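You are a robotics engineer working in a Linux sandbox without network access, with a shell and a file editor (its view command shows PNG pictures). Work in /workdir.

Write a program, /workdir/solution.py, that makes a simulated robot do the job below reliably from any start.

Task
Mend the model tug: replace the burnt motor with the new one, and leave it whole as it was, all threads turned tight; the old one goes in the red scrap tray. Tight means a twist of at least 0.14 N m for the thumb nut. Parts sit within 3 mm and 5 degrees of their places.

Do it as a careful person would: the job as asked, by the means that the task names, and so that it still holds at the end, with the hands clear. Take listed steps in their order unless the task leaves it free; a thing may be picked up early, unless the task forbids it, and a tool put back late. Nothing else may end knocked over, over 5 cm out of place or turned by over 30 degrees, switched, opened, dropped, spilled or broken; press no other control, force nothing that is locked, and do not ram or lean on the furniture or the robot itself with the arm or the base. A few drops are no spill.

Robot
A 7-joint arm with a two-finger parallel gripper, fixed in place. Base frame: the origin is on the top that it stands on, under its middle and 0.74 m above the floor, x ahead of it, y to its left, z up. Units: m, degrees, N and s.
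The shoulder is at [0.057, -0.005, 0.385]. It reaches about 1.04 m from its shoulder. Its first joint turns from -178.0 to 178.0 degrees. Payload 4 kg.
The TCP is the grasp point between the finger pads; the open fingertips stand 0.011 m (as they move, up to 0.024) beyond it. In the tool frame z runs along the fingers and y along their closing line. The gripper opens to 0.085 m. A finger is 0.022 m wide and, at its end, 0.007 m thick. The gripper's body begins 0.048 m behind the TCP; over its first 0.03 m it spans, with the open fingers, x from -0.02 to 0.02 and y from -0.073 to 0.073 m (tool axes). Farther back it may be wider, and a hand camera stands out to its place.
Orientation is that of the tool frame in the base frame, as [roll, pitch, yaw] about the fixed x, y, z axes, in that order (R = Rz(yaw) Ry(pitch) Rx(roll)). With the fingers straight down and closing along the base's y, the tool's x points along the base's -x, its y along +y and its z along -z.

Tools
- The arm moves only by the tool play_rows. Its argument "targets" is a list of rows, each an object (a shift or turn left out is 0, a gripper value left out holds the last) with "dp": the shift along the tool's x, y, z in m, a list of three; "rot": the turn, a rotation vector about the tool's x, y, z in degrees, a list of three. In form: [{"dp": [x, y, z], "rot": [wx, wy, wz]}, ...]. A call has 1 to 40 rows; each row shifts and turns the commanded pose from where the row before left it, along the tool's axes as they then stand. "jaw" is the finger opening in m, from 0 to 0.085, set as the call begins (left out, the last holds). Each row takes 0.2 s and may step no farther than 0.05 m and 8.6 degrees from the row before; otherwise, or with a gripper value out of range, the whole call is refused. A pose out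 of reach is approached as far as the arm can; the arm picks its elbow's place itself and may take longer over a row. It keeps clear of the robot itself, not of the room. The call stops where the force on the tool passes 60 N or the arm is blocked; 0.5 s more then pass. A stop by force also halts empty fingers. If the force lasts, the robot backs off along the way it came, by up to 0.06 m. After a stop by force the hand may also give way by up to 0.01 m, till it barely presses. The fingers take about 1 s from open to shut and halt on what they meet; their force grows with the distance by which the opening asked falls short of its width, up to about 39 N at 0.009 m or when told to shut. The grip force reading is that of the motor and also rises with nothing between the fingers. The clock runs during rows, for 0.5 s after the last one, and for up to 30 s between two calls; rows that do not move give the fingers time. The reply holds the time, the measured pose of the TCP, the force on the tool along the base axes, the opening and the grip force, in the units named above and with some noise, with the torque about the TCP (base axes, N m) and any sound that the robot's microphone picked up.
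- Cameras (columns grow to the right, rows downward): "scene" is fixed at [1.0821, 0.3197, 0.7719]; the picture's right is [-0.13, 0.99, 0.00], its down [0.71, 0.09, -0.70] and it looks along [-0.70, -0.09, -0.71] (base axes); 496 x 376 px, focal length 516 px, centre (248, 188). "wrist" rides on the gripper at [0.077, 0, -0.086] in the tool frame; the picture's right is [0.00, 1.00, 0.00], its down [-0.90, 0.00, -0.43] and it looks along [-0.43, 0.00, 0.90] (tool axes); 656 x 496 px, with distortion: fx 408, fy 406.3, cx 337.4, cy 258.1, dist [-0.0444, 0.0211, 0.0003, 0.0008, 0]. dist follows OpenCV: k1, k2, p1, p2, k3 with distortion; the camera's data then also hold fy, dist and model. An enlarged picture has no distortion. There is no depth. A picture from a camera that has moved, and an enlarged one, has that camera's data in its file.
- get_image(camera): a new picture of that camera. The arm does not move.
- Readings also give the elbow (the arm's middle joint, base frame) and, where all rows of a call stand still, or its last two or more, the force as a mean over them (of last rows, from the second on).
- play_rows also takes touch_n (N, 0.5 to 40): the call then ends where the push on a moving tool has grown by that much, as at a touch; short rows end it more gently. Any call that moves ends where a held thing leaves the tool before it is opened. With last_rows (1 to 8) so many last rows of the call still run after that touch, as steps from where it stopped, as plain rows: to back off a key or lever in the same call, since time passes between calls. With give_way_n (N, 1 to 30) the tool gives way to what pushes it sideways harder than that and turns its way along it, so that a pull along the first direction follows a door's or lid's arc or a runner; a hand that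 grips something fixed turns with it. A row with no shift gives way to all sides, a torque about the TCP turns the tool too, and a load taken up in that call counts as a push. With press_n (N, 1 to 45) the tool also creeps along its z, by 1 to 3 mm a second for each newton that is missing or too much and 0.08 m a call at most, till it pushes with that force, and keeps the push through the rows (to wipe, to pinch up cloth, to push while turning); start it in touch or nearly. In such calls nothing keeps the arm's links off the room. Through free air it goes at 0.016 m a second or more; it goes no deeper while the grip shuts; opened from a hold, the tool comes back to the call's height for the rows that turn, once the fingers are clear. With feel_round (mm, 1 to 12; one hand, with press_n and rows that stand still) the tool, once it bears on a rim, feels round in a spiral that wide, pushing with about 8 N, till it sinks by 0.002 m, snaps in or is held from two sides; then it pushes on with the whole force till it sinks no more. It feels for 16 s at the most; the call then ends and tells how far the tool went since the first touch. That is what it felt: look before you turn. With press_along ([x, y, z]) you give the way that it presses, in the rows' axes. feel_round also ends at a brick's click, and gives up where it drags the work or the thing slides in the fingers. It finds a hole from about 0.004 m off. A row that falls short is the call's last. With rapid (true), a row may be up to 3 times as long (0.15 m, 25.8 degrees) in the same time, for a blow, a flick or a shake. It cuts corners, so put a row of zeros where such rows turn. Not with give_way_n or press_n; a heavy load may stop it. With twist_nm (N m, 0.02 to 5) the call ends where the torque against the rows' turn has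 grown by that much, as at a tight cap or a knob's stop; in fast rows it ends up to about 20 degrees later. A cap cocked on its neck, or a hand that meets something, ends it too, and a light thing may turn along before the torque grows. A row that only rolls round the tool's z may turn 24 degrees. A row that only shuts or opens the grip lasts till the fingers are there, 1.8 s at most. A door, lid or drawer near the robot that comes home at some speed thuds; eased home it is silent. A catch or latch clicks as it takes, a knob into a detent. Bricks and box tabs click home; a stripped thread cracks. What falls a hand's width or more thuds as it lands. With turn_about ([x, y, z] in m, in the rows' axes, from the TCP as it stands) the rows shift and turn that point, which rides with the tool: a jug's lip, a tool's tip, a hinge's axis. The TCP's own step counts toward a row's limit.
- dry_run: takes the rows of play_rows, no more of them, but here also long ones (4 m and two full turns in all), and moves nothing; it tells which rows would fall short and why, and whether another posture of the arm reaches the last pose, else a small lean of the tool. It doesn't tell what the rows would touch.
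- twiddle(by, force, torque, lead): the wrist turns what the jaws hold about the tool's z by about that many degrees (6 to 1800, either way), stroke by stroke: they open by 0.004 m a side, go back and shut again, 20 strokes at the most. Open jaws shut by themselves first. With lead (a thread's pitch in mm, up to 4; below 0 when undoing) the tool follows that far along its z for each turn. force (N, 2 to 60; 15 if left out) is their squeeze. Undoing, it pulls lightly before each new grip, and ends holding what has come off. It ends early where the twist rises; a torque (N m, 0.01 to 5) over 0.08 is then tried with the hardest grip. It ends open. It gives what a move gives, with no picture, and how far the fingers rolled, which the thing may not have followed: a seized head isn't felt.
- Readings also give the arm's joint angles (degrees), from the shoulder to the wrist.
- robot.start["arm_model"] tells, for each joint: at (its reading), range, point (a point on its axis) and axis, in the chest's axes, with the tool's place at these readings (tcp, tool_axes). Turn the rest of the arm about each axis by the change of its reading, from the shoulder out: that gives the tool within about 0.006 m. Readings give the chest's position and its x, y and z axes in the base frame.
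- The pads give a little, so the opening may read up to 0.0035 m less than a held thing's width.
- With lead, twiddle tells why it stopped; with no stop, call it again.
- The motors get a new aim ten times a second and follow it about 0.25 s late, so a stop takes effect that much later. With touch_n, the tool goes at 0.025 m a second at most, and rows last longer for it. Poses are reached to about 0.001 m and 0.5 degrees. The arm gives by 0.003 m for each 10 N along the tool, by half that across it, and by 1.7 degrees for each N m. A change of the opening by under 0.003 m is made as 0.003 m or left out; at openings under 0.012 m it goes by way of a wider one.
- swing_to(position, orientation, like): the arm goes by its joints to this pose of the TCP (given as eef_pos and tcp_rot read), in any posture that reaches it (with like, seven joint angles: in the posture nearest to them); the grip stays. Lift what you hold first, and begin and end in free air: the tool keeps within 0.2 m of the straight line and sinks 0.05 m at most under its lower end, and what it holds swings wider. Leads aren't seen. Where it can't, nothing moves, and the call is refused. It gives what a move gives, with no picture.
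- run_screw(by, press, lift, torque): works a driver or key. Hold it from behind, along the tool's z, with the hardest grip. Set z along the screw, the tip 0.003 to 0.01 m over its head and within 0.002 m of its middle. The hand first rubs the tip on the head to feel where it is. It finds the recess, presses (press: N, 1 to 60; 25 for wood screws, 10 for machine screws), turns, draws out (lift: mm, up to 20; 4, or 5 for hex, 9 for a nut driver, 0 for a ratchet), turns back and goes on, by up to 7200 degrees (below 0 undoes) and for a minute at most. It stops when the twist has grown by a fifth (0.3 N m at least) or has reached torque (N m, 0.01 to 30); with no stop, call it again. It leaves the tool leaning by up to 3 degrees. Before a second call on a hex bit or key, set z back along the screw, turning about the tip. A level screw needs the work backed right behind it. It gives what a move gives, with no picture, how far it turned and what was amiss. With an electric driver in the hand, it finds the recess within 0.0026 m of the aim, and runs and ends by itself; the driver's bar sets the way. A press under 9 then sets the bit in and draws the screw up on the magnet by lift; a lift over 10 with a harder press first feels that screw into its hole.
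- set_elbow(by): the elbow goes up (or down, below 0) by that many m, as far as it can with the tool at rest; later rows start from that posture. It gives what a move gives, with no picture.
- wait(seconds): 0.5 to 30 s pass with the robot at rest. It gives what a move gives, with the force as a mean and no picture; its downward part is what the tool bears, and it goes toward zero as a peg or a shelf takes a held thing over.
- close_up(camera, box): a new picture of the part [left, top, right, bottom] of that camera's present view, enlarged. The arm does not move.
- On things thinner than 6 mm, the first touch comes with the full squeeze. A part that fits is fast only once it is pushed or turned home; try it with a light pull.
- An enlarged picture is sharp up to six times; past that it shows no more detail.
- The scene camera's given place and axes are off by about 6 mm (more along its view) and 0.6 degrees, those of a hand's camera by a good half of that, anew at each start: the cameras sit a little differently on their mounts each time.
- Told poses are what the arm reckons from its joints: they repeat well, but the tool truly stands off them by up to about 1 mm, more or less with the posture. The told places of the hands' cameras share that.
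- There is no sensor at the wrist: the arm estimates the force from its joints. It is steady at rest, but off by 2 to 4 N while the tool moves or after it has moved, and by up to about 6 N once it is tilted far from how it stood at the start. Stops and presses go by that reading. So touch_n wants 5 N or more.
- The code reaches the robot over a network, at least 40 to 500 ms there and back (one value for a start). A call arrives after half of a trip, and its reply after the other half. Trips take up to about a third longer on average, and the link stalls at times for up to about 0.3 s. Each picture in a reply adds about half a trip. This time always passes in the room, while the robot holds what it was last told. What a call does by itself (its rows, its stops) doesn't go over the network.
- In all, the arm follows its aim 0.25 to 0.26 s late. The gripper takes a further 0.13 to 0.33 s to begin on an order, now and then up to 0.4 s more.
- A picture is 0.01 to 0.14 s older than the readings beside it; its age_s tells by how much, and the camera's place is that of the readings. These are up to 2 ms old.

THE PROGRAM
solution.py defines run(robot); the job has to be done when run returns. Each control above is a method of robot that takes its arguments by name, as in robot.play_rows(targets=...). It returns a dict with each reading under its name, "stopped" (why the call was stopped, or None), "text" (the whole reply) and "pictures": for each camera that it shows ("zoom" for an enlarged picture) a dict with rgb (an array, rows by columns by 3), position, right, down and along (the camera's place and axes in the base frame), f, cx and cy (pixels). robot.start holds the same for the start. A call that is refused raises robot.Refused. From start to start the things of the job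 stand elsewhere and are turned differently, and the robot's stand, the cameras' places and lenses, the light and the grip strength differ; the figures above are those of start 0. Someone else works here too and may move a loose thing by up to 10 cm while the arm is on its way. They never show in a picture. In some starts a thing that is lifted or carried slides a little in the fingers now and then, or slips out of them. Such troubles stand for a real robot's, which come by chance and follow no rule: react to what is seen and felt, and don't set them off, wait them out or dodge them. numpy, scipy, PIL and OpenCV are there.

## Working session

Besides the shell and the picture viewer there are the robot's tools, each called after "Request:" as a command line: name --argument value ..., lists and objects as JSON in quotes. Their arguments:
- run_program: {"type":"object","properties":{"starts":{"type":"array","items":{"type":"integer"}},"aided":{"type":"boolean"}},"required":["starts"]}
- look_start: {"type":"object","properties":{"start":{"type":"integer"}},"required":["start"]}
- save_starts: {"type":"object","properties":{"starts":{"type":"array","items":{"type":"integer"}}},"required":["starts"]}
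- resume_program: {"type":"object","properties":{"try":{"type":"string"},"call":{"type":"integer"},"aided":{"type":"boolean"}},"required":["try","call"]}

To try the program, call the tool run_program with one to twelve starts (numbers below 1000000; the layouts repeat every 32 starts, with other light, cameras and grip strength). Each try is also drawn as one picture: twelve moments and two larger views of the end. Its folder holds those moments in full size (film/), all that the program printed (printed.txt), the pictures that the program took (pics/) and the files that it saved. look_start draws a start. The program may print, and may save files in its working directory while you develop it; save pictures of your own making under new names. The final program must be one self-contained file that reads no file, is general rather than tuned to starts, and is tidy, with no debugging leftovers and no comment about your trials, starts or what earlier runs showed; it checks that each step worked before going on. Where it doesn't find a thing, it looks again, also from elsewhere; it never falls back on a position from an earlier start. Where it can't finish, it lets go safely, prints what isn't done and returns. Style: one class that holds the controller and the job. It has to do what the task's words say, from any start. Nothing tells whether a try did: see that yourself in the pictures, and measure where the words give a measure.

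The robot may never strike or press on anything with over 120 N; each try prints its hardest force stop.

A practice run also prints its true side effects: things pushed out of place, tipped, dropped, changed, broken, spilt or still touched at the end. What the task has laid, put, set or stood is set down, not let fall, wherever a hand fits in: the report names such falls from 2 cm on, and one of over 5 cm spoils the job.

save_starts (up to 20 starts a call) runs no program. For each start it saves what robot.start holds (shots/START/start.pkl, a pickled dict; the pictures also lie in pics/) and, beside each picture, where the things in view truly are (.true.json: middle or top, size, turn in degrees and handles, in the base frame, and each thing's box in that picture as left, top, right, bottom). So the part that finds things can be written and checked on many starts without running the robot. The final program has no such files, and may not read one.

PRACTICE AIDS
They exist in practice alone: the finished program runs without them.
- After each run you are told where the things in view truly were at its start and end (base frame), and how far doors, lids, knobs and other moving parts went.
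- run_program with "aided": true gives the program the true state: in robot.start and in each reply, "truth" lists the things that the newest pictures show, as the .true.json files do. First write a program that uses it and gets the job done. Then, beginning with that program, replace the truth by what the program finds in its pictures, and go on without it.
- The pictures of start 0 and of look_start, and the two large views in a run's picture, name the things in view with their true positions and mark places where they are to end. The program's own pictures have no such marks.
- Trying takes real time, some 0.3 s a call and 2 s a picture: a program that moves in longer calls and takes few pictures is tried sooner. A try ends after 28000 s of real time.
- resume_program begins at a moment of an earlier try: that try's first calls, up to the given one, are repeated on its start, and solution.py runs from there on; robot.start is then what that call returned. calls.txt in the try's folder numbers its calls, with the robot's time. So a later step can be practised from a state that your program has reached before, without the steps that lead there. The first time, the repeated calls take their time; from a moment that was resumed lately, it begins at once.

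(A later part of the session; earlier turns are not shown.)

```bash
cd /workdir && cat src/c*.py src/d*.py
```

```text
# ---------------------------------------------------------------- pictures

def mat_colour(rgb):
    """Log colour of the green mat, by which all tints are judged."""
    logs = np.log(np.maximum(rgb[::4, ::4].reshape(-1, 3), 0) + 6)
    green = logs[(logs[:, 1] - logs[:, 0] > 0.18) & (logs[:, 1] > logs[:, 2]) & (logs[:, 1] > 3.8)]
    return np.median(green, 0) if len(green) > 0.03 * len(logs) else np.array([4.37, 4.67, 4.52])


def tint_likeness(view, colours):
    """How like each tint some colours are, from 0 to 1."""
    red, green, blue = np.moveaxis(np.log(colours + 6) - view.mat.astype(np.float32), -1, 0)
    return np.array([np.exp(-((red - green - r) ** 2 + (blue - green - b) ** 2) / (2 * wide ** 2))
                     * np.clip(0.5 + np.minimum(green - low, high - green) / 0.4, 0, 1)
                     for r, b, wide, low, high, _ in TINTS.values()])


def develop(picture, tool):
    """Turns a picture into a view: free of distortion, with the pose of its camera."""
    focal = np.array([picture["f"], picture.get("fy", picture["f"])])
    centre = np.array([picture["cx"], picture["cy"]]) - 0.5
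    rgb = picture["rgb"].astype(np.float32)
    if "dist" in picture:
        matrix = np.array([[focal[0], 0, centre[0]], [0, focal[1], centre[1]], [0, 0, 1]])
        maps = cv2.initUndistortRectifyMap(matrix, np.array(picture["dist"], float), None, matrix,
                                           rgb.shape[1::-1], cv2.CV_32FC1)
        rgb = cv2.remap(rgb, *maps, cv2.INTER_CUBIC, borderMode=cv2.BORDER_REPLICATE)
    told = np.eye(4)
    told[:3, :3] = Rotation.from_matrix(
        np.array([picture["right"], picture["down"], picture["along"]]).T).as_matrix()
    told[:3, 3] = picture["position"]
    return SimpleNamespace(rgb=cv2.GaussianBlur(np.clip(rgb, 0, 255), (0, 0), 0.7), focal=focal,
                           centre=centre, told=told, at=told, tool=tool, screens=[], mat=mat_colour(rgb), maps=None)


def project(view, points):
    local = carry(inverse(view.at), points)
    return local[..., :2] / np.maximum(local[..., 2:], 1e-3) * view.focal + view.centre


def in_frame(view, pixels, border):
    size = np.array(view.rgb.shape[1::-1])
    return ((pixels >= border) & (pixels < size - border)).all(-1)


def unblocked(view, points, shapes, border=4):
    """Tells which points are in the picture with none of some placed, swollen shapes in front of them."""
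    free = in_frame(view, project(view, points), border)
    for placed in shapes + view.screens:
        if free.any():
            free[free] = ~hidden(points[free], view.at[:3, 3], *placed)
    return free


def facing_edges(view, form, at):
    """Indices of the rim points of a shape that lie on an outline or a crease."""
    rays = unit(carry(inverse(at), view.at[:3, 3]) - form.rim)
    left, right = (rays * form.left).sum(1), (rays * form.right).sum(1)
    creased = form.sharp & (np.minimum(left, right) > 0.15)
    return np.flatnonzero(((left * right < 0) | creased) & (abs((rays * form.along).sum(1)) < 0.95))


def seen_edges(view, form, at, others):
    index = facing_edges(view, form, at)
    return index[unblocked(view, carry(at, form.rim[index]), [(form, at, -0.05 * MM)] + others)]


def expected_edges(view, form, at, index):
    """Pixels of some rim points, the normals there and the change of colour along these."""
    points = carry(at, form.rim[index])
    pixels = project(view, points)
    normals = unit(project(view, points + MM * form.along[index] @ at[:3, :3].T) - pixels)[:, ::-1] * [1, -1]
    rays = carry(inverse(at), view.at[:3, 3]) - form.rim[index]
    left, right = form.left[index], form.right[index]
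    sees_left, sees_right = ((rays * face).sum(1, keepdims=True) > 0 for face in (left, right))
    both = sees_left & sees_right
    inward = np.where(both, left - right, -left - right) @ at[:3, :3].T
    key = form.left_key[index] * sees_left + form.right_key[index] * sees_right * np.where(both, -1, 1)
    side = ((project(view, points + MM * inward) - pixels) * normals).sum(1, keepdims=True)
    return pixels, normals, unit(key) * np.sign(side)


def match_edges(view, pixels, normals, keys, reach):
    """Looks across each expected edge for the real one: its offset in pixels and its strength."""
    steps = np.arange(-reach - 2, reach + 3)
    lines = pixels[:, None] + steps[:, None] * normals[:, None]
    sideways = normals[:, None, ::-1] * [1, -1]
    colours = sum(cv2.remap(view.rgb, (lines + k * sideways).astype(np.float32), None,
                            cv2.INTER_LINEAR, borderMode=cv2.BORDER_REPLICATE) for k in (-1.5, 0, 1.5)) / 3
    change = (colours[:, 2:] - colours[:, :-2]) / 2
    slope = np.linalg.norm(change, axis=2)
    before, here, after = slope[:, :-2], slope[:, 1:-1], slope[:, 2:]
    agrees = np.clip(1 + 4 * (unit(change[:, 1:-1]) * keys[:, None]).sum(2), 0.05, 1)
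    strength = here ** 2 / (here ** 2 + 16) * agrees * (here >= np.maximum(before, after))
    worth = strength * here / (here + 6) * np.exp(-0.5 * (steps[2:-2] / reach) ** 2)
    chosen = np.arange(len(pixels)), worth.argmax(1)
    before, here, after = before[chosen], here[chosen], after[chosen]
    fine = 0.5 * (before - after) / np.minimum(before - 2 * here + after, -1e-6)
    return steps[2:-2][chosen[1]] + np.clip(fine, -0.5, 0.5), strength[chosen]


def edge_equations(view, form, at, index, reach):
    """Misfit of a shape's edges (px), its weights, the points and the misfit's gradients there."""
    points = carry(at, form.rim[index])
    pixels, normals, keys = expected_edges(view, form, at, index)
    offset, strength = match_edges(view, pixels, normals, keys, reach)
    local = carry(inverse(view.at), points)
    across = normals * view.focal / local[:, 2:]
    gradient = np.c_[across, -(across * local[:, :2]).sum(1) / local[:, 2]] @ view.at[:3, :3].T
    weight = form.weight[index] * strength / (1 + (offset / (0.5 * reach)) ** 2) ** 2
    return offset, weight, points, gradient


def levers(points, gradient, frame):
    """How the misfits change with small shifts and turns along a frame's axes."""
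    return np.c_[gradient @ frame[:3, :3], np.cross(points - frame[:3, 3], gradient) @ frame[:3, :3]]


def fit(views, form, at, others, slack, reaches, axes=np.eye(4)):
    """Moves a shape till its edges lie on those in the views.

    slack tells how far it may be off along and about the axes (mm, degrees);
    reaches are the distances in pixels within which edges are sought, round by round.
    """
    firmness = 1 / (np.r_[np.multiply(slack[:3], MM), np.radians(slack[3:])] + 1e-7) ** 2
    moved = np.zeros(6)
    for reach in reaches:
        shown = [(view, seen_edges(view, form, at, others)) for view in views]
        for _ in range(3):
            frame = axes.copy()
            frame[:3, 3] = at[:3, 3]
            matrix, pull = np.diag(firmness), -firmness * moved
            for view, index in shown:
                if len(index):
                    offset, weight, points, gradient = edge_equations(view, form, at, index, reach)
                    lever = levers(points, gradient, frame)
                    matrix += (lever.T * weight) @ lever
                    pull += (lever.T * weight) @ offset
            step = np.linalg.solve(matrix, pull)
            moved += step
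            at = frame @ nudge(step) @ inverse(frame) @ at
    return at


def seen_skin(view, form, at, others):
    rays = unit(carry(inverse(at), view.at[:3, 3]) - form.skin)
    index = np.flatnonzero((rays * form.outward).sum(1) > 0.25)
    return index[unblocked(view, carry(at, form.skin[index]), [(form, at, -0.05 * MM)] + others)]


def likeness(view, form, at, others):
    """How well a shape at a pose explains a view (0 to 1), and what share of it is in sight."""
    edges = seen_edges(view, form, at, others)
    skin = seen_skin(view, form, at, others)
    if len(edges) < 12 or len(skin) < 3:
        return 0.0, 0.0
    offset, strength = match_edges(view, *expected_edges(view, form, at, edges), 3)
    grain = max(1.0, 0.3 * MM * view.focal[0] / distance(view.at, at))
    outline = np.average(strength * np.exp(-0.5 * (offset / grain) ** 2), weights=form.weight[edges])
    u, v = np.round(project(view, carry(at, form.skin[skin]))).astype(int).T
    tints = form.tints[skin]
    marks = tint_likeness(view, view.rgb[v, u])[tints, np.arange(len(skin))]
    kinds, counts = np.unique(tints, return_counts=True)
    colour = np.exp(np.average([np.log(marks[tints == kind].mean() + 0.02) for kind in kinds],
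                               weights=np.minimum(counts, 8)))
    share = form.weight[edges].sum() / form.weight[facing_edges(view, form, at)].sum()
    return outline ** 0.65 * colour ** 0.35, share


def search_maps(view):
    """Blurred maps of the tints and of edges in eight directions."""
    if view.maps is None:
        dx, dy = (cv2.Sobel(view.rgb, cv2.CV_32F, *order) / 8 for order in ((1, 0), (0, 1)))
        xx, xy, yy = (dx * dx).sum(2), (dx * dy).sum(2), (dy * dy).sum(2)
        angle, strength = np.arctan2(2 * xy, xx - yy), (xx + yy) / (xx + yy + 40)
        edges = [cv2.dilate(strength * np.clip(np.cos(angle - k * np.pi / 4), 0, 1) ** 2, np.ones((3, 3)))
                 for k in range(8)]
        view.maps = np.array([cv2.GaussianBlur(layer.astype(np.float32), (0, 0), 1.2)
                              for layer in [*tint_likeness(view, view.rgb), *edges]])
    return view.maps


def sweep(view, form, at, others, radius, stride=2.5):
    """Slides a shape over the level, by up to radius, to where it suits a view best: (worth, pose)."""
    edges = seen_edges(view, form, at, others)
    skin = seen_skin(view, form, at, others)
    if len(edges) < 12 or len(skin) < 3:
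        return 0.0, at
    edges, skin = edges[::1 + len(edges) // 150], skin[::1 + len(skin) // 200]
    pixels, normals, _ = expected_edges(view, form, at, edges)
    directions = np.round(np.arctan2(normals[:, 1], normals[:, 0]) / (np.pi / 8)).astype(int) % 8
    pixels = np.r_[pixels, project(view, carry(at, form.skin[skin]))]
    layers = np.r_[len(TINTS) + directions, form.tints[skin]]
    weights = np.r_[form.weight[edges] / form.weight[edges].sum(), np.full(len(skin), 0.6 / len(skin))]
    line = np.arange(-radius, radius, stride * distance(view.at, at) / view.focal[0])
    shifts = np.array([(x, y, 0) for x in line for y in line if x * x + y * y <= radius ** 2])
    slides = project(view, at[:3, 3] + shifts) - project(view, at[:3, 3])
    maps = search_maps(view)
    u, v = (np.clip(np.round(pixels[:, k] + slides[:, k, None]).astype(int), 0, maps.shape[2 - k] - 1)
            for k in (0, 1))
    worth = maps[layers, v, u] @ weights
    return worth.max(), shifted(at, shifts[worth.argmax()])


def on_level(view, pixel, height):
    ray = view.at[:3, :3] @ np.r_[(np.array(pixel) - view.centre) / view.focal, 1]
    return view.at[:3, 3] + ray * (height - view.at[2, 3]) / min(ray[2], -0.05)


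def patches(view, tint, size, count, allowed=1.0):
    """The pixels at the hearts of the clearest patches of a tint, about size pixels across."""
    layer = search_maps(view)[list(TINTS).index(tint)]
    strength = (cv2.GaussianBlur(layer * allowed, (0, 0), max(1, size / 5))
                - 0.6 * cv2.GaussianBlur(layer * allowed, (0, 0), min(size, 40)))
    found = []
    while len(found) < count and strength.max() > 0.04:
        found.append(cv2.minMaxLoc(strength)[3])
        cv2.circle(strength, found[-1], int(size) + 1, 0, -1)
    return found


def cover(view, shapes):
    """Mask of the pixels that some placed shapes take up."""
    mask = np.zeros(view.rgb.shape[:2], np.uint8)
    for form, at, _ in shapes:
        for corners in form.corners:
            pixels = np.clip(project(view, carry(at, corners)), -1e4, 1e4).astype(np.int32)
            cv2.fillConvexPoly(mask, cv2.convexHull(pixels), 1)
    return cv2.dilate(mask, np.ones((5, 5), np.uint8)) > 0


def find_tug(view, *hints):
    """The whole tug in a view from afar, where some poses hint at it or anywhere: (likeness, pose)."""
    form = whole_tug(8, box(-200, 200, -110, 110, 0, 10, "mat", seen=False))
    size = 0.03 * view.focal[0] / view.at[2, 3]
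    guesses = []
    for pixel in patches(view, "wood", size, 4) + patches(view, "brass", size / 2, 2):
        x, y, _ = on_level(view, pixel, DECK_TOP)
        guesses += [sweep(view, form, pose(x, y, yaw=yaw), [], 0.12, 5) for yaw in range(0, 360, 12)]
    found = []
    for _, at in [sweep(view, form, hint, [], 0.04) for hint in hints] + ranked(guesses)[:6]:
        at = best(sweep(view, form, turned(at, yaw), [], 0.015) for yaw in range(-8, 9, 2))[1]
        at = fit([view], form, at, [], (8, 8, 8, 0.5, 0.5, 3), (6, 5, 4, 3, 2))
        found.append((likeness(view, form, at, [])[0], pose(*at[:2, 3], yaw=bearing(at[:3, 0]))))
    return best(found)


def calibrate(views, at):
    """Finds how the hand camera sits on its mount, from views of the whole tug from several sides.

    Returns the camera's correction, the tug's pose and the misfit that is left (px).
    """
    def unpack(x):
        return nudge(x[:6] * [MM, MM, MM, 0.002, 0.002, 0.002]), at @ pose(x[6] * MM, x[7] * MM, yaw=x[8])

    def misfit(x):
        mount, placed = unpack(x)
        parts = [x[:6] * 0.5]
        for view, points, pixels, normals in sightings:
            view.at = view.told @ mount
            parts.append(((project(view, carry(placed, points)) - pixels) * normals).sum(1))
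        return np.concatenate(parts)

    form, guess = whole_tug(4), np.zeros(9)
    for heights, radius in (((-7, -2.5, 2.5, 7), 0.014), ((-2, 0, 2), 0.005)):
        sightings = []
        for view in views:
            starts = [sweep(view, form, raised(unpack(guess)[1], z * MM), [], radius)[1] for z in heights]
            fits = [fit([view], form, start, [], (5, 5, 5, 0.5, 0.5, 2), (8, 6, 4, 3, 2, 2)) for start in starts]
            seen = max(fits, key=lambda seen: likeness(view, form, seen, [])[0])
            index = seen_edges(view, form, seen, [])
            sightings.append((view, form.rim[index], *expected_edges(view, form, seen, index)[:2]))
        guess = least_squares(misfit, guess).x
    return *unpack(guess), np.sqrt(np.mean(misfit(guess) ** 2))


# ---------------------------------------------------------------- finding things

ON_LEVEL = (5, 5, 0, 0, 0, 8)
ASKEW = (5, 5, 4, 8, 8, 8)
BETWEEN_PADS = (5, 1, 5, 1, 8, 1)
WIDE = (3, 2, 1.5, 1, 0.7, 0.4)
LEVELS = (MAT_TOP, 0.0, TRAY_FLOOR, DECK_TOP, 0.075, 0.095, 0.103, 0.109)


def blockers(world, name):
    return [(PARTS[other].form, at, 0.5 * MM) for other, at in world.items() if other != name]


@cache
def ways_to_lie(name):
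    thing, ways = PARTS[name], []
    for rest, yaw in product(thing.rests, range(0, 360, 15)):
        way = pose(yaw=yaw) @ rest
        if all(abs(way @ twin - other).max() > 0.05 for other in ways for twin in thing.twins):
            ways.append(way)
    return ways


def tipped(name, at):
    """Angle by which a thing is off standing the right way up."""
    return min(lean(at @ twin) for twin in PARTS[name].twins)


def mismatch(name, at, place):
    """Distance and angle between a thing and a place, whichever twin of it suits best."""
    if PARTS[name].twins is ROUND:
        return distance(at, place), lean(inverse(place) @ at)
    return distance(at, place), min(turn_between(at @ twin, place) for twin in PARTS[name].twins)


def laid_flat(name, at):
    """The nearest pose in which a thing lies on one of its faces, and the angle to it."""
    thing = PARTS[name]
    ups = [at[:3, :3] @ twin[:3, :3] @ rest[2, :3] for rest in thing.rests for twin in thing.twins]
    up = max(ups, key=lambda axis: axis[2])
    return spun(at, leant(up, UP)), lean(leant(up, UP))


def borne(world, name, point, level, radius):
    """Tells whether there is something to stand on at this level, within a radius of a point."""
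    shapes = [(form, at) for form, at, _ in blockers(world, name)]
    if level <= MAT_TOP:
        return all(clearance(np.array([[*point[:2], level + 4 * MM]]), *placed)[0] > 0 for placed in shapes)
    below = np.c_[np.r_[[point[:2]], circle(radius, *point[:2], 8)], np.full(9, level - MM)]
    return any(clearance(below, *placed).min() < 0.3 * MM for placed in shapes)


def refit(views, name, at, world, slack, sizes=(2, 1.2, 0.7, 0.4), axes=np.eye(4)):
    """Fits a thing from a guess at its pose, seeking edges within sizes (mm): (likeness, pose)."""
    form, others = PARTS[name].form, blockers(world, name)
    scale = MM * views[0].focal[0] / distance(views[0].at, at)
    fitted = fit(views, form, at, others, slack, [max(2, round(size * scale)) for size in sizes], axes)
    if PARTS[name].twins is ROUND:
        spin = inverse(fitted) @ at
        fitted = fitted @ pose(yaw=np.degrees(np.arctan2(spin[1, 0] - spin[0, 1], spin[0, 0] + spin[1, 1])))
    marks = np.array([likeness(view, form, fitted, others) for view in views])
    return marks[:, 0] @ marks[:, 1] / max(marks[:, 1].sum(), 0.2), fitted


def in_sight(view, name, world):
    """What share of a thing a view should show."""
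    return likeness(view, PARTS[name].form, world[name], blockers(world, name))[1]


def settle(views, name, at, world):
    """Fits a thing askew, and flat on each level that may bear it; the best: (likeness, pose)."""
    form = PARTS[name].form
    score, free = refit(views, name, at, world, ASKEW, WIDE)
    propped = any(gap(form, free, other, other_at, 4 * MM) < 4 * MM for other, other_at, _ in blockers(world, name))
    found = [(score - (0.07 if propped else 0.2), free)]
    flat, angle = laid_flat(name, free)
    ray = flat[:3, 3] - views[0].at[:3, 3]
    for level in LEVELS:
        drop = resting(form, flat, level)[2, 3] - flat[2, 3]
        if angle < 15 and abs(drop) < 8 * MM and borne(world, name, flat[:3, 3], level, 0.3 * max(form.high)):
            score, placed = refit(views, name, shifted(flat, ray * drop / ray[2]), world, ON_LEVEL)
            found.append((score - 0.03 * (level == 0), placed))
    return best(found)


def shake(views, name, score, at, world):
    """Fits a thing that may lean on something from tilted guesses, as long as these do better: (likeness, pose)."""
    for _ in range(4):
        ray = unit(at[:3, 3] - views[0].at[:3, 3])
        starts = [shifted(spun(at, leant(UP, unit(np.r_[side, 1]))), ray * depth)
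                  for side, depth in product(circle(0.35, corners=6), (-0.01, 0.01))]
        other = best(refit(views, name, start, world, (8, 8, 8, 15, 15, 15), (6, 4) + WIDE) for start in starts)
        if other[0] < score + 0.08:
            break
        score, at = other[0] - 0.07, other[1]
    return score, at


def track(view, name, at, world):
    """Fits a thing that should be about where it was: (likeness, pose)."""
    thing, others = PARTS[name], blockers(world, name)
    slid = best(sweep(view, thing.form, turned(at, yaw), others, 0.015)
                for yaw in ((0,) if thing.twins is ROUND else range(-12, 13, 3)))[1]
    found = [refit([view], name, start, world, ON_LEVEL, WIDE) for start in (at, slid)]
    at = best(found)[1]
    if thing.pinches:
        score, other = settle([view], name, at, world)
        return best(found + [(score - 0.02, other)])
    # One edge of a rail is easily taken for the other.
    return best(found + [refit([view], name, shifted(at, (x, y, 0)), world, ON_LEVEL)
                         for x, y in circle(3 * MM, corners=6)])


def track_held(view, name, at, world):
    """Fits a thing between the pads, where it may have slid: (likeness, pose)."""
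    stayed = refit([view], name, at, world, (0, 0.3, 0, 0, 0, 0.3), axes=view.tool)
    starts = [shifted(at, view.tool[:3, :3] @ (x * MM, 0, z * MM))
              for x, z in ((0, 0), (2.5, 2), (5, 5), (-2.5, -2), (-5, -4), (0, 8))]
    score, slid = best(refit([view], name, start, world, BETWEEN_PADS, WIDE, view.tool) for start in starts)
    return best([stayed, (score - 0.03, slid)])


def buried(name, at, shapes):
    """Tells whether a thing at a pose would reach into any of some placed shapes."""
    points = carry(at, PARTS[name].form.outer)
    return any(clearance(points, form, place).min() < -3 * MM for form, place, *_ in shapes)


def seek(views, name, world, area):
    """Looks for a thing lying any way on any level, mostly on a placed shape: all (likeness, pose)."""
    view, thing, others = views[0], PARTS[name], blockers(world, name)
    span = np.sort(thing.form.high - thing.form.low)
    size = span[1] * view.focal[0] / view.at[2, 3]
    clear = ~cover(view, view.screens)
    likely = cover(view, [(*area, 0)]) & ~cover(view, others)
    pixels = [pixel for cue in thing.cues for allowed in (clear & likely, clear & ~likely)
              for pixel in patches(view, cue, size, 3, allowed.astype(np.float32))]
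    guesses = []
    for pixel, level in product(pixels, (MAT_TOP, DECK_TOP, 0.1) if thing.pinches else (MAT_TOP,)):
        if borne(world, name, on_level(view, pixel, level + span[0] / 2), level, span[1] / 2):
            for way in ways_to_lie(name):
                lying = resting(thing.form, way, level)
                start = shifted(lying, on_level(view, pixel, level + span[0] / 2) * (1, 1, 0))
                worth, at = sweep(view, thing.form, start, others, 0.5 * span[2] + 0.006, max(2.0, size / 20))
                guesses.append((worth - 0.02 * (tipped(name, at) > 45), at))
    found, tried = [], []
    for worth, at in ranked(guesses):
        near = [other for other in tried if distance(at, other) < 0.03]
        alike = [other for other in near if distance(at, other) < 0.008 and turn_between(at, other) < 20]
        if len(tried) < 14 and len(near) < 4 and not alike and worth > 0.4 and not buried(name, at, others):
            tried.append(at)
            at = refit([view], name, at, world, ON_LEVEL, (4, 3, 2))[1]
            score, at = settle(views, name, at, world) if thing.pinches else track(view, name, at, world)
            share = np.mean([likeness(each, thing.form, at, others)[1] for each in views])
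            if not buried(name, at, others):
                found.append((score * min(1.0, share / 0.5) - 0.04 * (tipped(name, at) > 45), at))
    return found
```

```bash
cd /workdir && cat src/e*.py && sed -n 1,330p src/f*.py
```

```text
# ---------------------------------------------------------------- planning

SHOULDER = np.array([0.06, 0.0, 0.385])
WRIST_BEHIND_TCP = 0.3095
HAND_CAMERA = np.array([0.077, 0.0, -0.086])
ROBOT_STAND = shape([prism(circle(115, corners=16), 0, 63), box(-115, 124, -130, 225, 62, 105),
                     prism(circle(70, 60, 0, 8), 105, 450), prism(circle(45, -45, 165, 8), 105, 700)], 12)
# The repair board that the tug stands on, the table, and the room that the hand leaves to the leaflet.
BOARD = shape([box(-380, 380, -210, 150, 0, 10)], 50)
TABLE = shape([box(-900, 900, -900, 900, -50, 0)], 100)
LEAFLET = shape([prism([(160, 0), (420, 0), (420, 275), (352, 275)], -300, 360, at=ALONG_X)], 30)
CELL = 0.01
CELLS = np.array([[(x * CELL, y * CELL, MAT_TOP) for x in range(-36, 37)] for y in range(-24, 25)])
SEARCH_GRID = np.array([(x * CELL, y * CELL, 0.02) for x in range(-45, 46, 5) for y in range(-25, 16, 5)])
SLANTS = np.array([pose(pitch=tilt) for tilt in np.unique(np.outer((1, -1), (0, 8, 16, 24, 32, 39, 45, 51, 58, 64)))])


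def twist(tools):
    """Heading of tools that point more or less down."""
    return np.degrees(np.arctan2(tools[..., 1, 0] + tools[..., 0, 1], tools[..., 0, 0] - tools[..., 1, 1]))


def wrist(tools):
    return tools[..., :3, 3] - WRIST_BEHIND_TCP * tools[..., :3, 2] - SHOULDER


def last_joint(tools):
    """About the angle at which the arm's last joint stands for these tool poses."""
    return wrap(twist(tools) - bearing(wrist(tools)))


def strain(tools, steepest):
    """Cost of tool poses, in degrees of tilt; infinite where the arm can't get there."""
    tilt = np.degrees(np.arccos(np.clip(-tools[..., 2, 2], -1, 1)))
    reach, roll = np.linalg.norm(wrist(tools), axis=-1), abs(last_joint(tools))
    cost = (tilt + 0.1 * roll + np.maximum(roll - 150, 0)
            + 500 * (np.maximum(0.28 - reach, 0) + np.maximum(reach - 0.69, 0)))
    return np.where((tilt <= steepest) & (reach > 0.255) & (reach < 0.72), cost, np.inf)


def lowest_tip(tools, width):
    """Height of the lowest corner of the fingertips."""
    return (tools[..., 2, 3] + tip_reach(width) * tools[..., 2, 2] - 0.011 * abs(tools[..., 2, 0])
            - (width / 2 + 0.0073) * abs(tools[..., 2, 1]))


def between(start, target, joint, count):
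    """Poses on the way round the arm's foot to a target; the last joint, now at joint, stays in its range."""
    joint = joint + wrap(last_joint(start) - joint)
    turn = last_joint(target) - joint + wrap(bearing(wrist(target)) - bearing(wrist(start)))
    a, b = shifted(start, -SHOULDER), shifted(target, -SHOULDER)
    swing = wrap(bearing(b[:3, 3]) - bearing(a[:3, 3]))
    way = []
    for share in np.arange(1, count + 1) / count:
        mixed = (1 - share) * pose(yaw=swing * share) @ a + share * pose(yaw=swing * (share - 1)) @ b
        at = leant(-UP, unit(mixed[:3, 2])) @ pose(roll=180, yaw=twist(start) + turn * share)
        way.append(shifted(at, SHOULDER + mixed[:3, 3]))
    return way


def alike(tools, other):
    return (abs(tools - other) < (0.3, 0.3, 0.3, 0.01)).all((-2, -1))


def rows_along(start, path, step, turn):
    """Rows that lead through some poses, in steps of at most so many metres and degrees."""
    rows = []
    for target in path:
        change = inverse(start) @ target
        shift, spin = change[:3, 3], Rotation.from_matrix(change[:3, :3]).as_rotvec()
        count = int(max(np.linalg.norm(shift) / step, np.degrees(np.linalg.norm(spin)) / turn)) + 1
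        rows += [{"dp": Rotation.from_rotvec(-spin * k / count).apply(shift / count).tolist(),
                  "rot": np.degrees(spin / count).tolist()} for k in range(count)]
        start = target
    return rows


def height_range(name, at):
    heights = carry(at, PARTS[name].form.outer)[:, 2]
    return heights.min(), heights.max()


def grips_for(name, at):
    """All ways to pinch a thing where it lies, each with the tool's pose in the thing's frame."""
    thing, floor, grips = PARTS[name], height_range(name, at)[0], []
    signs = (1,) if thing.twins is ROUND else (1, -1)
    for (axis, width, centre, bites, cost), twin, sign in product(thing.pinches, thing.twins, signs):
        across, middle = sign * (at @ twin)[:3, axis], carry(at @ twin, np.multiply(centre, MM))
        if abs(across[2]) > 0.75:
            continue
        down = unit(across * across[2] - UP)
        upright = np.eye(4)
        upright[:3] = np.c_[np.cross(across, down), across, down, middle]
        for slanted, bite, aside in product(upright @ SLANTS, bites, (0, 5, -5)):
            tool = shifted(slanted, slanted[:3, :3] @ (aside * MM, 0, bite * MM - tip_reach(width * MM)))
            spared = max(0.0, floor + 1.3 * MM - lowest_tip(tool, width * MM))
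            left, off_centre = bite + spared * tool[2, 2] / MM, abs(aside + spared * tool[2, 0] / MM)
            if left > -1 and off_centre < 10:
                grips.append(SimpleNamespace(at=inverse(at) @ raised(tool, spared), twin=twin, width=width * MM,
                                             cost=cost + 3 * (bites[0] - left) + off_centre))
    return grips


def placing_costs(name, poses, grips, rolls, seated):
    """For each pose and grip: the cost of setting a thing down so, and how far the fingers keep it off the ground."""
    holds = np.array([inverse(grip.twin) @ grip.at for grip in grips])
    widths = np.array([grip.width for grip in grips])
    costs, drops = [], []
    for at in poses:
        tools = at @ holds
        drops.append(np.maximum(height_range(name, at)[0] + 1.2 * MM - lowest_tip(tools, widths), 0))
        cost = 4000 * drops[-1] + strain(tools, 30 if seated else 66) + 0.1 * abs(last_joint(tools) - rolls)
        costs.append(np.where(drops[-1] < (0.002 if seated else 0.006), cost, np.inf))
    return np.array(costs), np.array(drops)


def presses_for(name, at):
    """Tool poses at which the shut fingertips bear on top of a thing, the easiest first."""
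    form = PARTS[name].form
    tops = carry(at, form.skin)[form.outward @ at[2, :3] > 0.7]
    tools = np.array([pose(*top, 0, tilt, yaw) @ pose(roll=180) @ pose(z=-tip_reach(0))
                      for top, tilt, yaw in product(tops[::1 + len(tops) // 25], (0, 15, 30, 45), range(0, 360, 30))])
    tips = tools[:, :3, 3] + tip_reach(0) * tools[:, :3, 2]
    tools[:, 2, 3] += tips[:, 2] - lowest_tip(tools, 0)
    costs = strain(tools, 66) + 1000 * np.linalg.norm(tips - at[:3, 3], axis=1)
    return tools[np.argsort(costs)[:np.isfinite(costs).sum()]]


def mat_in_view(view, points):
    """Tells which points are seen to be bare mat."""
    pixels = project(view, points)
    inside = in_frame(view, pixels, 4)
    u, v = np.round(pixels[inside]).astype(int).T
    inside[inside] = tint_likeness(view, view.rgb[v, u])[0] > 0.5
    return inside


def footprint(name, at, origin, size):
    """Mask of the board's cells that a thing covers; origin is the cell of the board's origin."""
    mask = np.zeros(size, np.uint8)
    cells = carry(at, PARTS[name].form.outer)[:, :2] / CELL + origin
    return cv2.fillConvexPoly(mask, cv2.convexHull(np.round(cells).astype(np.int32)), 1)


def free_spots(name, at, ways, world, board, bare):
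    """Places on the bare mat for a thing to lie in some ways, clear of all else: (cost, pose)."""
    def want_of_room(blocked, wanted):
        room = CELL * cv2.distanceTransform((blocked == 0).astype(np.uint8), cv2.DIST_L2, 5)
        return np.where(blocked, 1e6, 1000 * np.maximum(wanted - room, 0))

    crowding = want_of_room(~bare, 0.025) + sum(
        want_of_room(footprint(other, inverse(board) @ place, -CELLS[0, 0, :2] / CELL, bare.shape),
                     0.05 if other == "hull" else 0.065) for other, place in world.items())
    points = carry(board, CELLS)
    trouble = (100 * np.linalg.norm(points[..., :2] - at[:2, 3], axis=-1)
               + 500 * np.maximum(abs(np.linalg.norm((points - SHOULDER)[..., :2], axis=-1) - 0.48) - 0.15, 0))
    spots = []
    for way in ways:
        costs = trouble + cv2.dilate(crowding, footprint(name, way, (9, 9), (19, 19)))
        for _ in range(4):
            cost, _, cell, _ = cv2.minMaxLoc(costs)
            cv2.circle(costs, cell, 8, 1e6, -1)
            if cost < 1e6:
                place = resting(PARTS[name].form, board @ shifted(way, CELLS[cell[1], cell[0]]), MAT_TOP)
                askance = abs(wrap(bearing(place[:3, 0]) - bearing(place[:3, 3] - SHOULDER)))
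                spots.append((cost + 3 * tipped(name, way) + 0.12 * askance * (PARTS[name].twins is not ROUND), place))
    return spots


# ---------------------------------------------------------------- the robot and its job

SURE = 0.45
RETREAT = 0.07
PITCH = 1.0 * MM
THREAD = 6.0 * MM
STROKE = 315
NUT_WIDTH, NUT_OPENING = 21 * MM, 33 * MM
# Heights over its seat (mm) at which a part is lined up; the last is just clear of what it goes onto.
STATIONS = {"deckhouse": (60, 13), "wheelhouse": (22, 12), "funnel": (23, 13), "clamp": (32, 22),
            "new motor": (25, 15), "fore nut": (18, 8), "aft nut": (18, 8)}
DECK_BERTHS = {"fore nut": pose(0.086, 0, 0.079), "aft nut": pose(-0.086, 0, 0.079)}


class TugMender:
    """Keeps track of where every thing is, moves the arm and does the job.

    InterruptedError tells of a mishap after which a step is tried again,
    RuntimeError of one that ends the job.
    """

    def __init__(self, robot):
        self.robot = robot
        self.world = {}
        self.missing = {}
        self.held, self.load, self.width = None, {}, 0.0
        self.mount, self.board = np.eye(4), None
        self.bare = np.zeros(CELLS.shape[:2], bool)
        self.fixtures, self.keep_out = [(ROBOT_STAND, np.eye(4))], []
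        self.shunned = []
        self.note(robot.start)
        self.aim = self.tool

    # ------------------------------------------------------------ the job

    def run(self):
        steps = [("find the tug, the tray and the new motor", self.survey),
                 ("take the deckhouse off", lambda: self.move_deckhouse("aside")),
                 ("take the fore nut off", lambda: self.bring("fore nut", "aside")),
                 ("take the aft nut off", lambda: self.bring("aft nut", "aside")),
                 ("take the clamp off", lambda: self.bring("clamp", "aside")),
                 ("lay the burnt motor in the tray", lambda: self.bring("burnt motor", "tray")),
                 ("put the new motor in", lambda: self.bring("new motor", "seat")),
                 ("put the clamp back", lambda: self.bring("clamp", "seat")),
                 ("screw the fore nut on", lambda: self.screw_on("fore nut")),
                 ("screw the aft nut on", lambda: self.screw_on("aft nut")),
                 ("tighten the nuts", self.tighten_nuts),
                 ("put the deckhouse back", lambda: self.move_deckhouse("seat"))]
        for index, (_, step) in enumerate(steps):
            try:
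                self.insist(step, 4)
            except (RuntimeError, self.robot.Refused) as reason:
                print(f"Stopped: {reason}. Not done:", "; ".join(words for words, _ in steps[index:]))
                break
        else:
            print("The tug is mended.")
        self.stand_clear()

    def insist(self, step, times):
        """Tries a step till it passes without a mishap."""
        for _ in range(times):
            try:
                self.find_missing()
                return step()
            except InterruptedError as mishap:
                print(f"Trying again: {mishap}.")
        raise RuntimeError("the same step failed too often")

    def survey(self):
        """Finds the tug, sets the hand camera right by it and finds the tray and the new motor."""
        scene, tug = self.spot_tug()
        self.board = tug
        self.world = {"hull": tug}
        for name, (parent, seat) in SEATS.items():
            if name != "new motor":
                self.world[name] = self.world[parent] @ seat
        self.travel(tug @ pose(z=0.32, roll=180), 0.085)
        views = [self.look()]
        score, closer = find_tug(views[0], tug)
        if score < 0.4:
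            raise InterruptedError("the tug is not where it seemed to be")
        for yaw in (-80, 80, 0):
            self.travel(closer @ pose(z=0.215, roll=180, yaw=yaw))
            views.append(self.look())
        mount, exact, misfit = calibrate(views, closer)
        if misfit > 1.2:
            raise InterruptedError("the views of the tug don't agree")
        self.mount, self.board = mount, exact
        self.relocate("hull", exact)
        self.fixtures += [(BOARD, exact), (TABLE, exact)]
        self.keep_out = [(LEAFLET, exact)]
        self.bare = np.any([mat_in_view(view, carry(exact, CELLS)) for view in views], 0)
        scene.at = exact @ inverse(tug) @ scene.at
        for name in ("tray", "new motor"):
            at = best(guess for view in (scene, views[0]) for guess in self.sightings([view], name, (BOARD, exact)))[1]
            self.missing[name] = (exact if at is None else at, {})

    def spot_tug(self):
        """A view from afar and the tug's pose in it; the arm swings aside to give other views."""
        for swing in (0, 50, -100, 150, -200):
            if swing:
                self.travel(shifted(pose(yaw=swing) @ shifted(self.aim, -SHOULDER), SHOULDER))
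            for camera in ("scene", "wrist"):
                view = self.look(camera)
                score, tug = find_tug(view)
                if score > 0.6:
                    return view, tug
        raise RuntimeError("the tug is nowhere to be seen")

    def move_deckhouse(self, where):
        self.bring("deckhouse", where)
        for name in ("wheelhouse", "funnel"):
            self.bring(name, "seat")

    def stand_clear(self):
        """Sets down what is held and lifts the open hand away."""
        try:
            if self.held:
                self.put(self.held, *self.plan(self.held, None)[1:])
        except (InterruptedError, RuntimeError, self.robot.Refused) as mishap:
            print(f"Setting down on the spot: {mishap}.")
        try:
            if self.held:
                self.lower(at_height(self.aim, MAT_TOP), (8,))
                self.let_go(self.width + 0.012)
            self.move([at_height(self.aim, max(0.26, self.aim[2, 3]))])
        except (InterruptedError, self.robot.Refused) as mishap:
            print(f"The hand may not be clear: {mishap}.")

    # ------------------------------------------------------------ bringing things to their places

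    def bring(self, name, where):
        """Gets a thing to its seat, into the tray or aside, by way of other grips where need be."""
        failures = 0
        for _ in range(14):
            try:
                if not self.held:
                    self.find_missing()
                    if self.is_at(name, where):
                        return
                    if self.on_stud(name):
                        self.unscrew(name)
                stuck = self.held and (self.missing or failures > 1)
                move = self.plan(name, None if stuck else where)
                if not move:
                    self.drag(name)
                    continue
                if not self.held:
                    self.pick(name, move[0])
                self.put(name, *move[1:])
                if stuck:
                    self.lose(name)
                failures = 0
            except InterruptedError as mishap:
                failures = failures + 1 if self.held else 0
                print(f"Trying again: {mishap}.")
        raise RuntimeError(f"the {name} would not go to its place")

    def is_at(self, name, where):
        at = self.world[name]
        if where == "tray":
            inside = carry(inverse(self.world["tray"]) @ at, PARTS[name].form.outer)
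            return (abs(inside[:, :2]) < (0.058, 0.043)).all() and inside[:, 2].min() < TRAY_FLOOR + 0.004
        if where == "aside":
            berthed = name in DECK_BERTHS and distance(at, self.world["hull"] @ DECK_BERTHS[name]) < 0.012
            return tipped(name, at) < 3 and (berthed or height_range(name, at)[0] < MAT_TOP + 0.002)
        if name in STUDS:
            return self.on_stud(name)
        off, angle = mismatch(name, at, self.seat_of(name))
        return off < 2.2 * MM and angle < 3.5

    def on_stud(self, name):
        if name not in STUDS:
            return False
        at = inverse(self.seat_of(name)) @ self.world[name]
        return np.linalg.norm(at[:2, 3]) < 3 * MM and abs(at[2, 3] - THREAD / 2) < THREAD and lean(at) < 15

    def seat_of(self, name):
        parent, seat = SEATS[name]
        return self.world[parent] @ seat

    def places(self, name, at, where):
        """Where a thing may be put from a pose: (cost, the thing that it is put on or None, pose on that)."""
        thing = PARTS[name]
        ways = [pose(yaw=yaw) @ rest for rest in thing.rests if round(lean(rest)) % 90 == 0 for yaw in range(0, 360, 15)]
        if where == "seat":
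            parent, seat = SEATS[name]
            return [(0, parent, raised(seat, THREAD * (name in STUDS)) @ twin) for twin in thing.twins]
        if where == "tray":
            return [(abs(x) + tipped(name, way) / 2, "tray", resting(thing.form, shifted(way, (x * MM, 0, 0)), TRAY_FLOOR))
                    for way in ways for x in (0, -15, 15) if abs(way[2, 0]) < 0.5]
        if where == "aside" and name in DECK_BERTHS and at[2, 3] > DECK_TOP:
            return [(0, "hull", DECK_BERTHS[name] @ twin) for twin in thing.twins]
        steepest = {"aside": 1, "more upright": tipped(name, at) - 40, "mat": 181}[where]
        ways = [way for way in ways if tipped(name, way) < steepest]
        spots = free_spots(name, at, ways, self.obstacles(name), self.board, self.bare)
        return [(cost, None, spot) for cost, spot in spots]

    def plan(self, name, where):
        """The easiest move that the arm can make: (grip, the thing to put it on, pose on that), or None.

        It leads to the goal, or else to a spot on the mat with a way on; what is held may go to any spot.
        """
        at, too_far = self.things()[name], []
        for goals in [(where, None), ("mat", where)] * bool(where) + [("mat", None)] * bool(self.held):
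            for grip, parent, place in islice(self.moves(name, at, self.held and self.grip(), *goals), 150):
                tools = [at @ grip.at] * (not self.held) + [self.placed(parent, place) @ grip.at]
                if not any(alike(tool, other) for tool in tools for other in too_far):
                    if self.reaches(tools):
                        return grip, parent, place
                    too_far.append(tools[-1] if self.reaches(tools[:1]) else tools[0])
        if self.held:
            raise RuntimeError(f"there is no room to set the {name} down")
        return None

    def moves(self, name, at, hold, where, then=None):
        """Yields the moves for which the hand has room, the easiest first, from a pose and any grip or a given hold.

        If a later goal is named, the thing has to get on to that from its place, or at least be set more upright.
        """
        places = self.places(name, at, where)
        grips = [hold] if hold else grips_for(name, at) if places else []
        if not (places and grips):
            return
        poses = [self.placed(parent, place) for _, parent, place in places]
        tools = np.array([at @ grip.at for grip in grips])
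        efforts = np.array([grip.cost for grip in grips]) + (0 if hold else strain(tools, 66) + self.aversion(tools))
        costs, drops = placing_costs(name, poses, grips, self.roll_now() if hold else last_joint(tools), where == "seat")
        costs += efforts + np.array([cost for cost, *_ in places])[:, None]
        can_pick = cache(lambda index: hold or self.access(name, at, grips[index], slanting=True))
        can_stay = cache(lambda goal: where == "seat" or self.fits(name, poses[goal]))
        leads_on = cache(lambda goal: not then or any(next(self.moves(name, poses[goal], None, later), None)
                                                      for later in (then, "more upright")))
        dead_ends = set()
        pairs = (divmod(flat, len(grips)) for flat in np.argsort(costs, None)[:np.isfinite(costs).sum()])
        for goal, index in islice(((goal, index) for goal, index in pairs if len(dead_ends) < 60
                                   and goal not in dead_ends and can_pick(index) and can_stay(goal)), 2000):
            grip, (_, parent, place) = grips[index], places[goal]
            if self.access(name, poses[goal] @ inverse(grip.twin), grip, drops[goal, index]):
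                if leads_on(goal):
                    yield grip, parent, place @ inverse(grip.twin)
                else:
                    dead_ends.add(goal)

    def grip(self):
        return SimpleNamespace(at=inverse(self.load[self.held]), twin=np.eye(4), width=self.width, cost=0.0)

    def placed(self, parent, place):
        return self.world[parent] @ place if parent else place

    def aversion(self, tools):
        """Extra cost of grips like those that have failed."""
        return sum(15 * alike(tools, other) for other in self.shunned)

    def access(self, name, at, grip, drop=0.0, slanting=False):
        """How the hand gets to a thing at a pose and away: (its opening, the way out), or None.

        The way out is straight up or else, if it may be slanting, back along the fingers or flatter still.
        """
        others = self.obstacles(name)
        things = others | {other: at @ place for other, place in self.group(name).items()}
        tool = raised(at @ grip.at, drop)
        if not self.has_room([(hand_shapes(round(grip.width / MM))[1], tool)], others, MM):
            return None
        for way in [UP] + [-tool[:3, 2], unit(-tool[:3, 2] * (1, 1, 0.3))] * slanting:
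            shifts = [way * share * RETREAT for share in (0, 0.15, 0.35, 0.65, 1)]
            shifts += [shifts[-1] + UP * height for height in (0.04, 0.08) if way is not UP]
            load = [(PARTS[name].form, shifted(at, shift)) for shift in shifts[2:]]
            if at[2, 3] > DECK_TOP or self.has_room(load, others, 2 * MM, wary=False):
                for opening in np.minimum(grip.width + np.array([0.016, 0.008]), 0.085):
                    hand = hand_shapes(round(opening / MM))[1]
                    if self.has_room([(hand, shifted(tool, shift)) for shift in shifts], things, MM):
                        return opening, way
        return None

    def fits(self, name, at):
        return self.has_room([(PARTS[name].form, raised(at, 3 * MM))], self.obstacles(name), 2 * MM, wary=False)

    def obstacles(self, name):
        """All that is in the way of a thing; what is missing may still be where it was."""
        things = self.world | {other: last @ place for last, group in self.missing.values()
                               for other, place in group.items()}
        return {other: at for other, at in things.items() if other not in self.group(name)}

    def has_room(self, shapes, things, margin, wary=True):
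        obstacles = [(PARTS[name].form, at) for name, at in things.items()] + self.fixtures + self.keep_out * wary
        return all(gap(*placed, *obstacle, margin) >= margin for placed in shapes for obstacle in obstacles)

    def reaches(self, tools):
        """Asks the arm whether it gets to some poses in turn, each from above."""
        path, joint = [self.aim], self.joint
        for tool in tools:
            path += between(path[-1], raised(tool, 0.08), joint, 6) + [tool, raised(tool, 0.08)]
            joint = last_joint(tool)
        try:
            return "would fall short" not in self.robot.dry_run(targets=rows_along(self.aim, path[1:], 1.0, 170))
        except self.robot.Refused:
            return False

    def pick(self, name, grip):
        """Grips a thing and draws it out of where it sits."""
        planned = self.world[name] @ grip.at
        opening, way = self.access(name, self.world[name], grip, slanting=True)
        hover = way * (self.headroom(name, planned, grip.width) if way is UP else RETREAT)
        self.travel(shifted(planned, hover), opening)
        view = self.look()
        if name in self.riders("hull"):
            self.follow("hull", view)
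        self.follow(name, view)
        tool = self.world[name] @ grip.at
        if distance(tool, planned) > 4 * MM or turn_between(tool, planned) > 6:
            raise InterruptedError(f"the {name} has moved")
        self.shunned.append(tool)
        self.align(shifted(tool, hover))
        if self.lower(tool, (10, 10), way=way) > 1.5 * MM:
            self.move([shifted(tool, hover)])
            self.lose(name)
            raise InterruptedError(f"the fingers met something beside the {name}")
        self.align(tool)
        self.set_jaw(0.0)
        if abs(self.opening - grip.width) > 2.5 * MM:
            self.set_jaw(opening)
            self.move([shifted(tool, hover)])
            self.lose(name)
            raise InterruptedError(f"the fingers did not close on the {name}")
        score, at = track(self.look(), name, self.world[name], self.world)
        if score > SURE:
            self.relocate(name, at)
```

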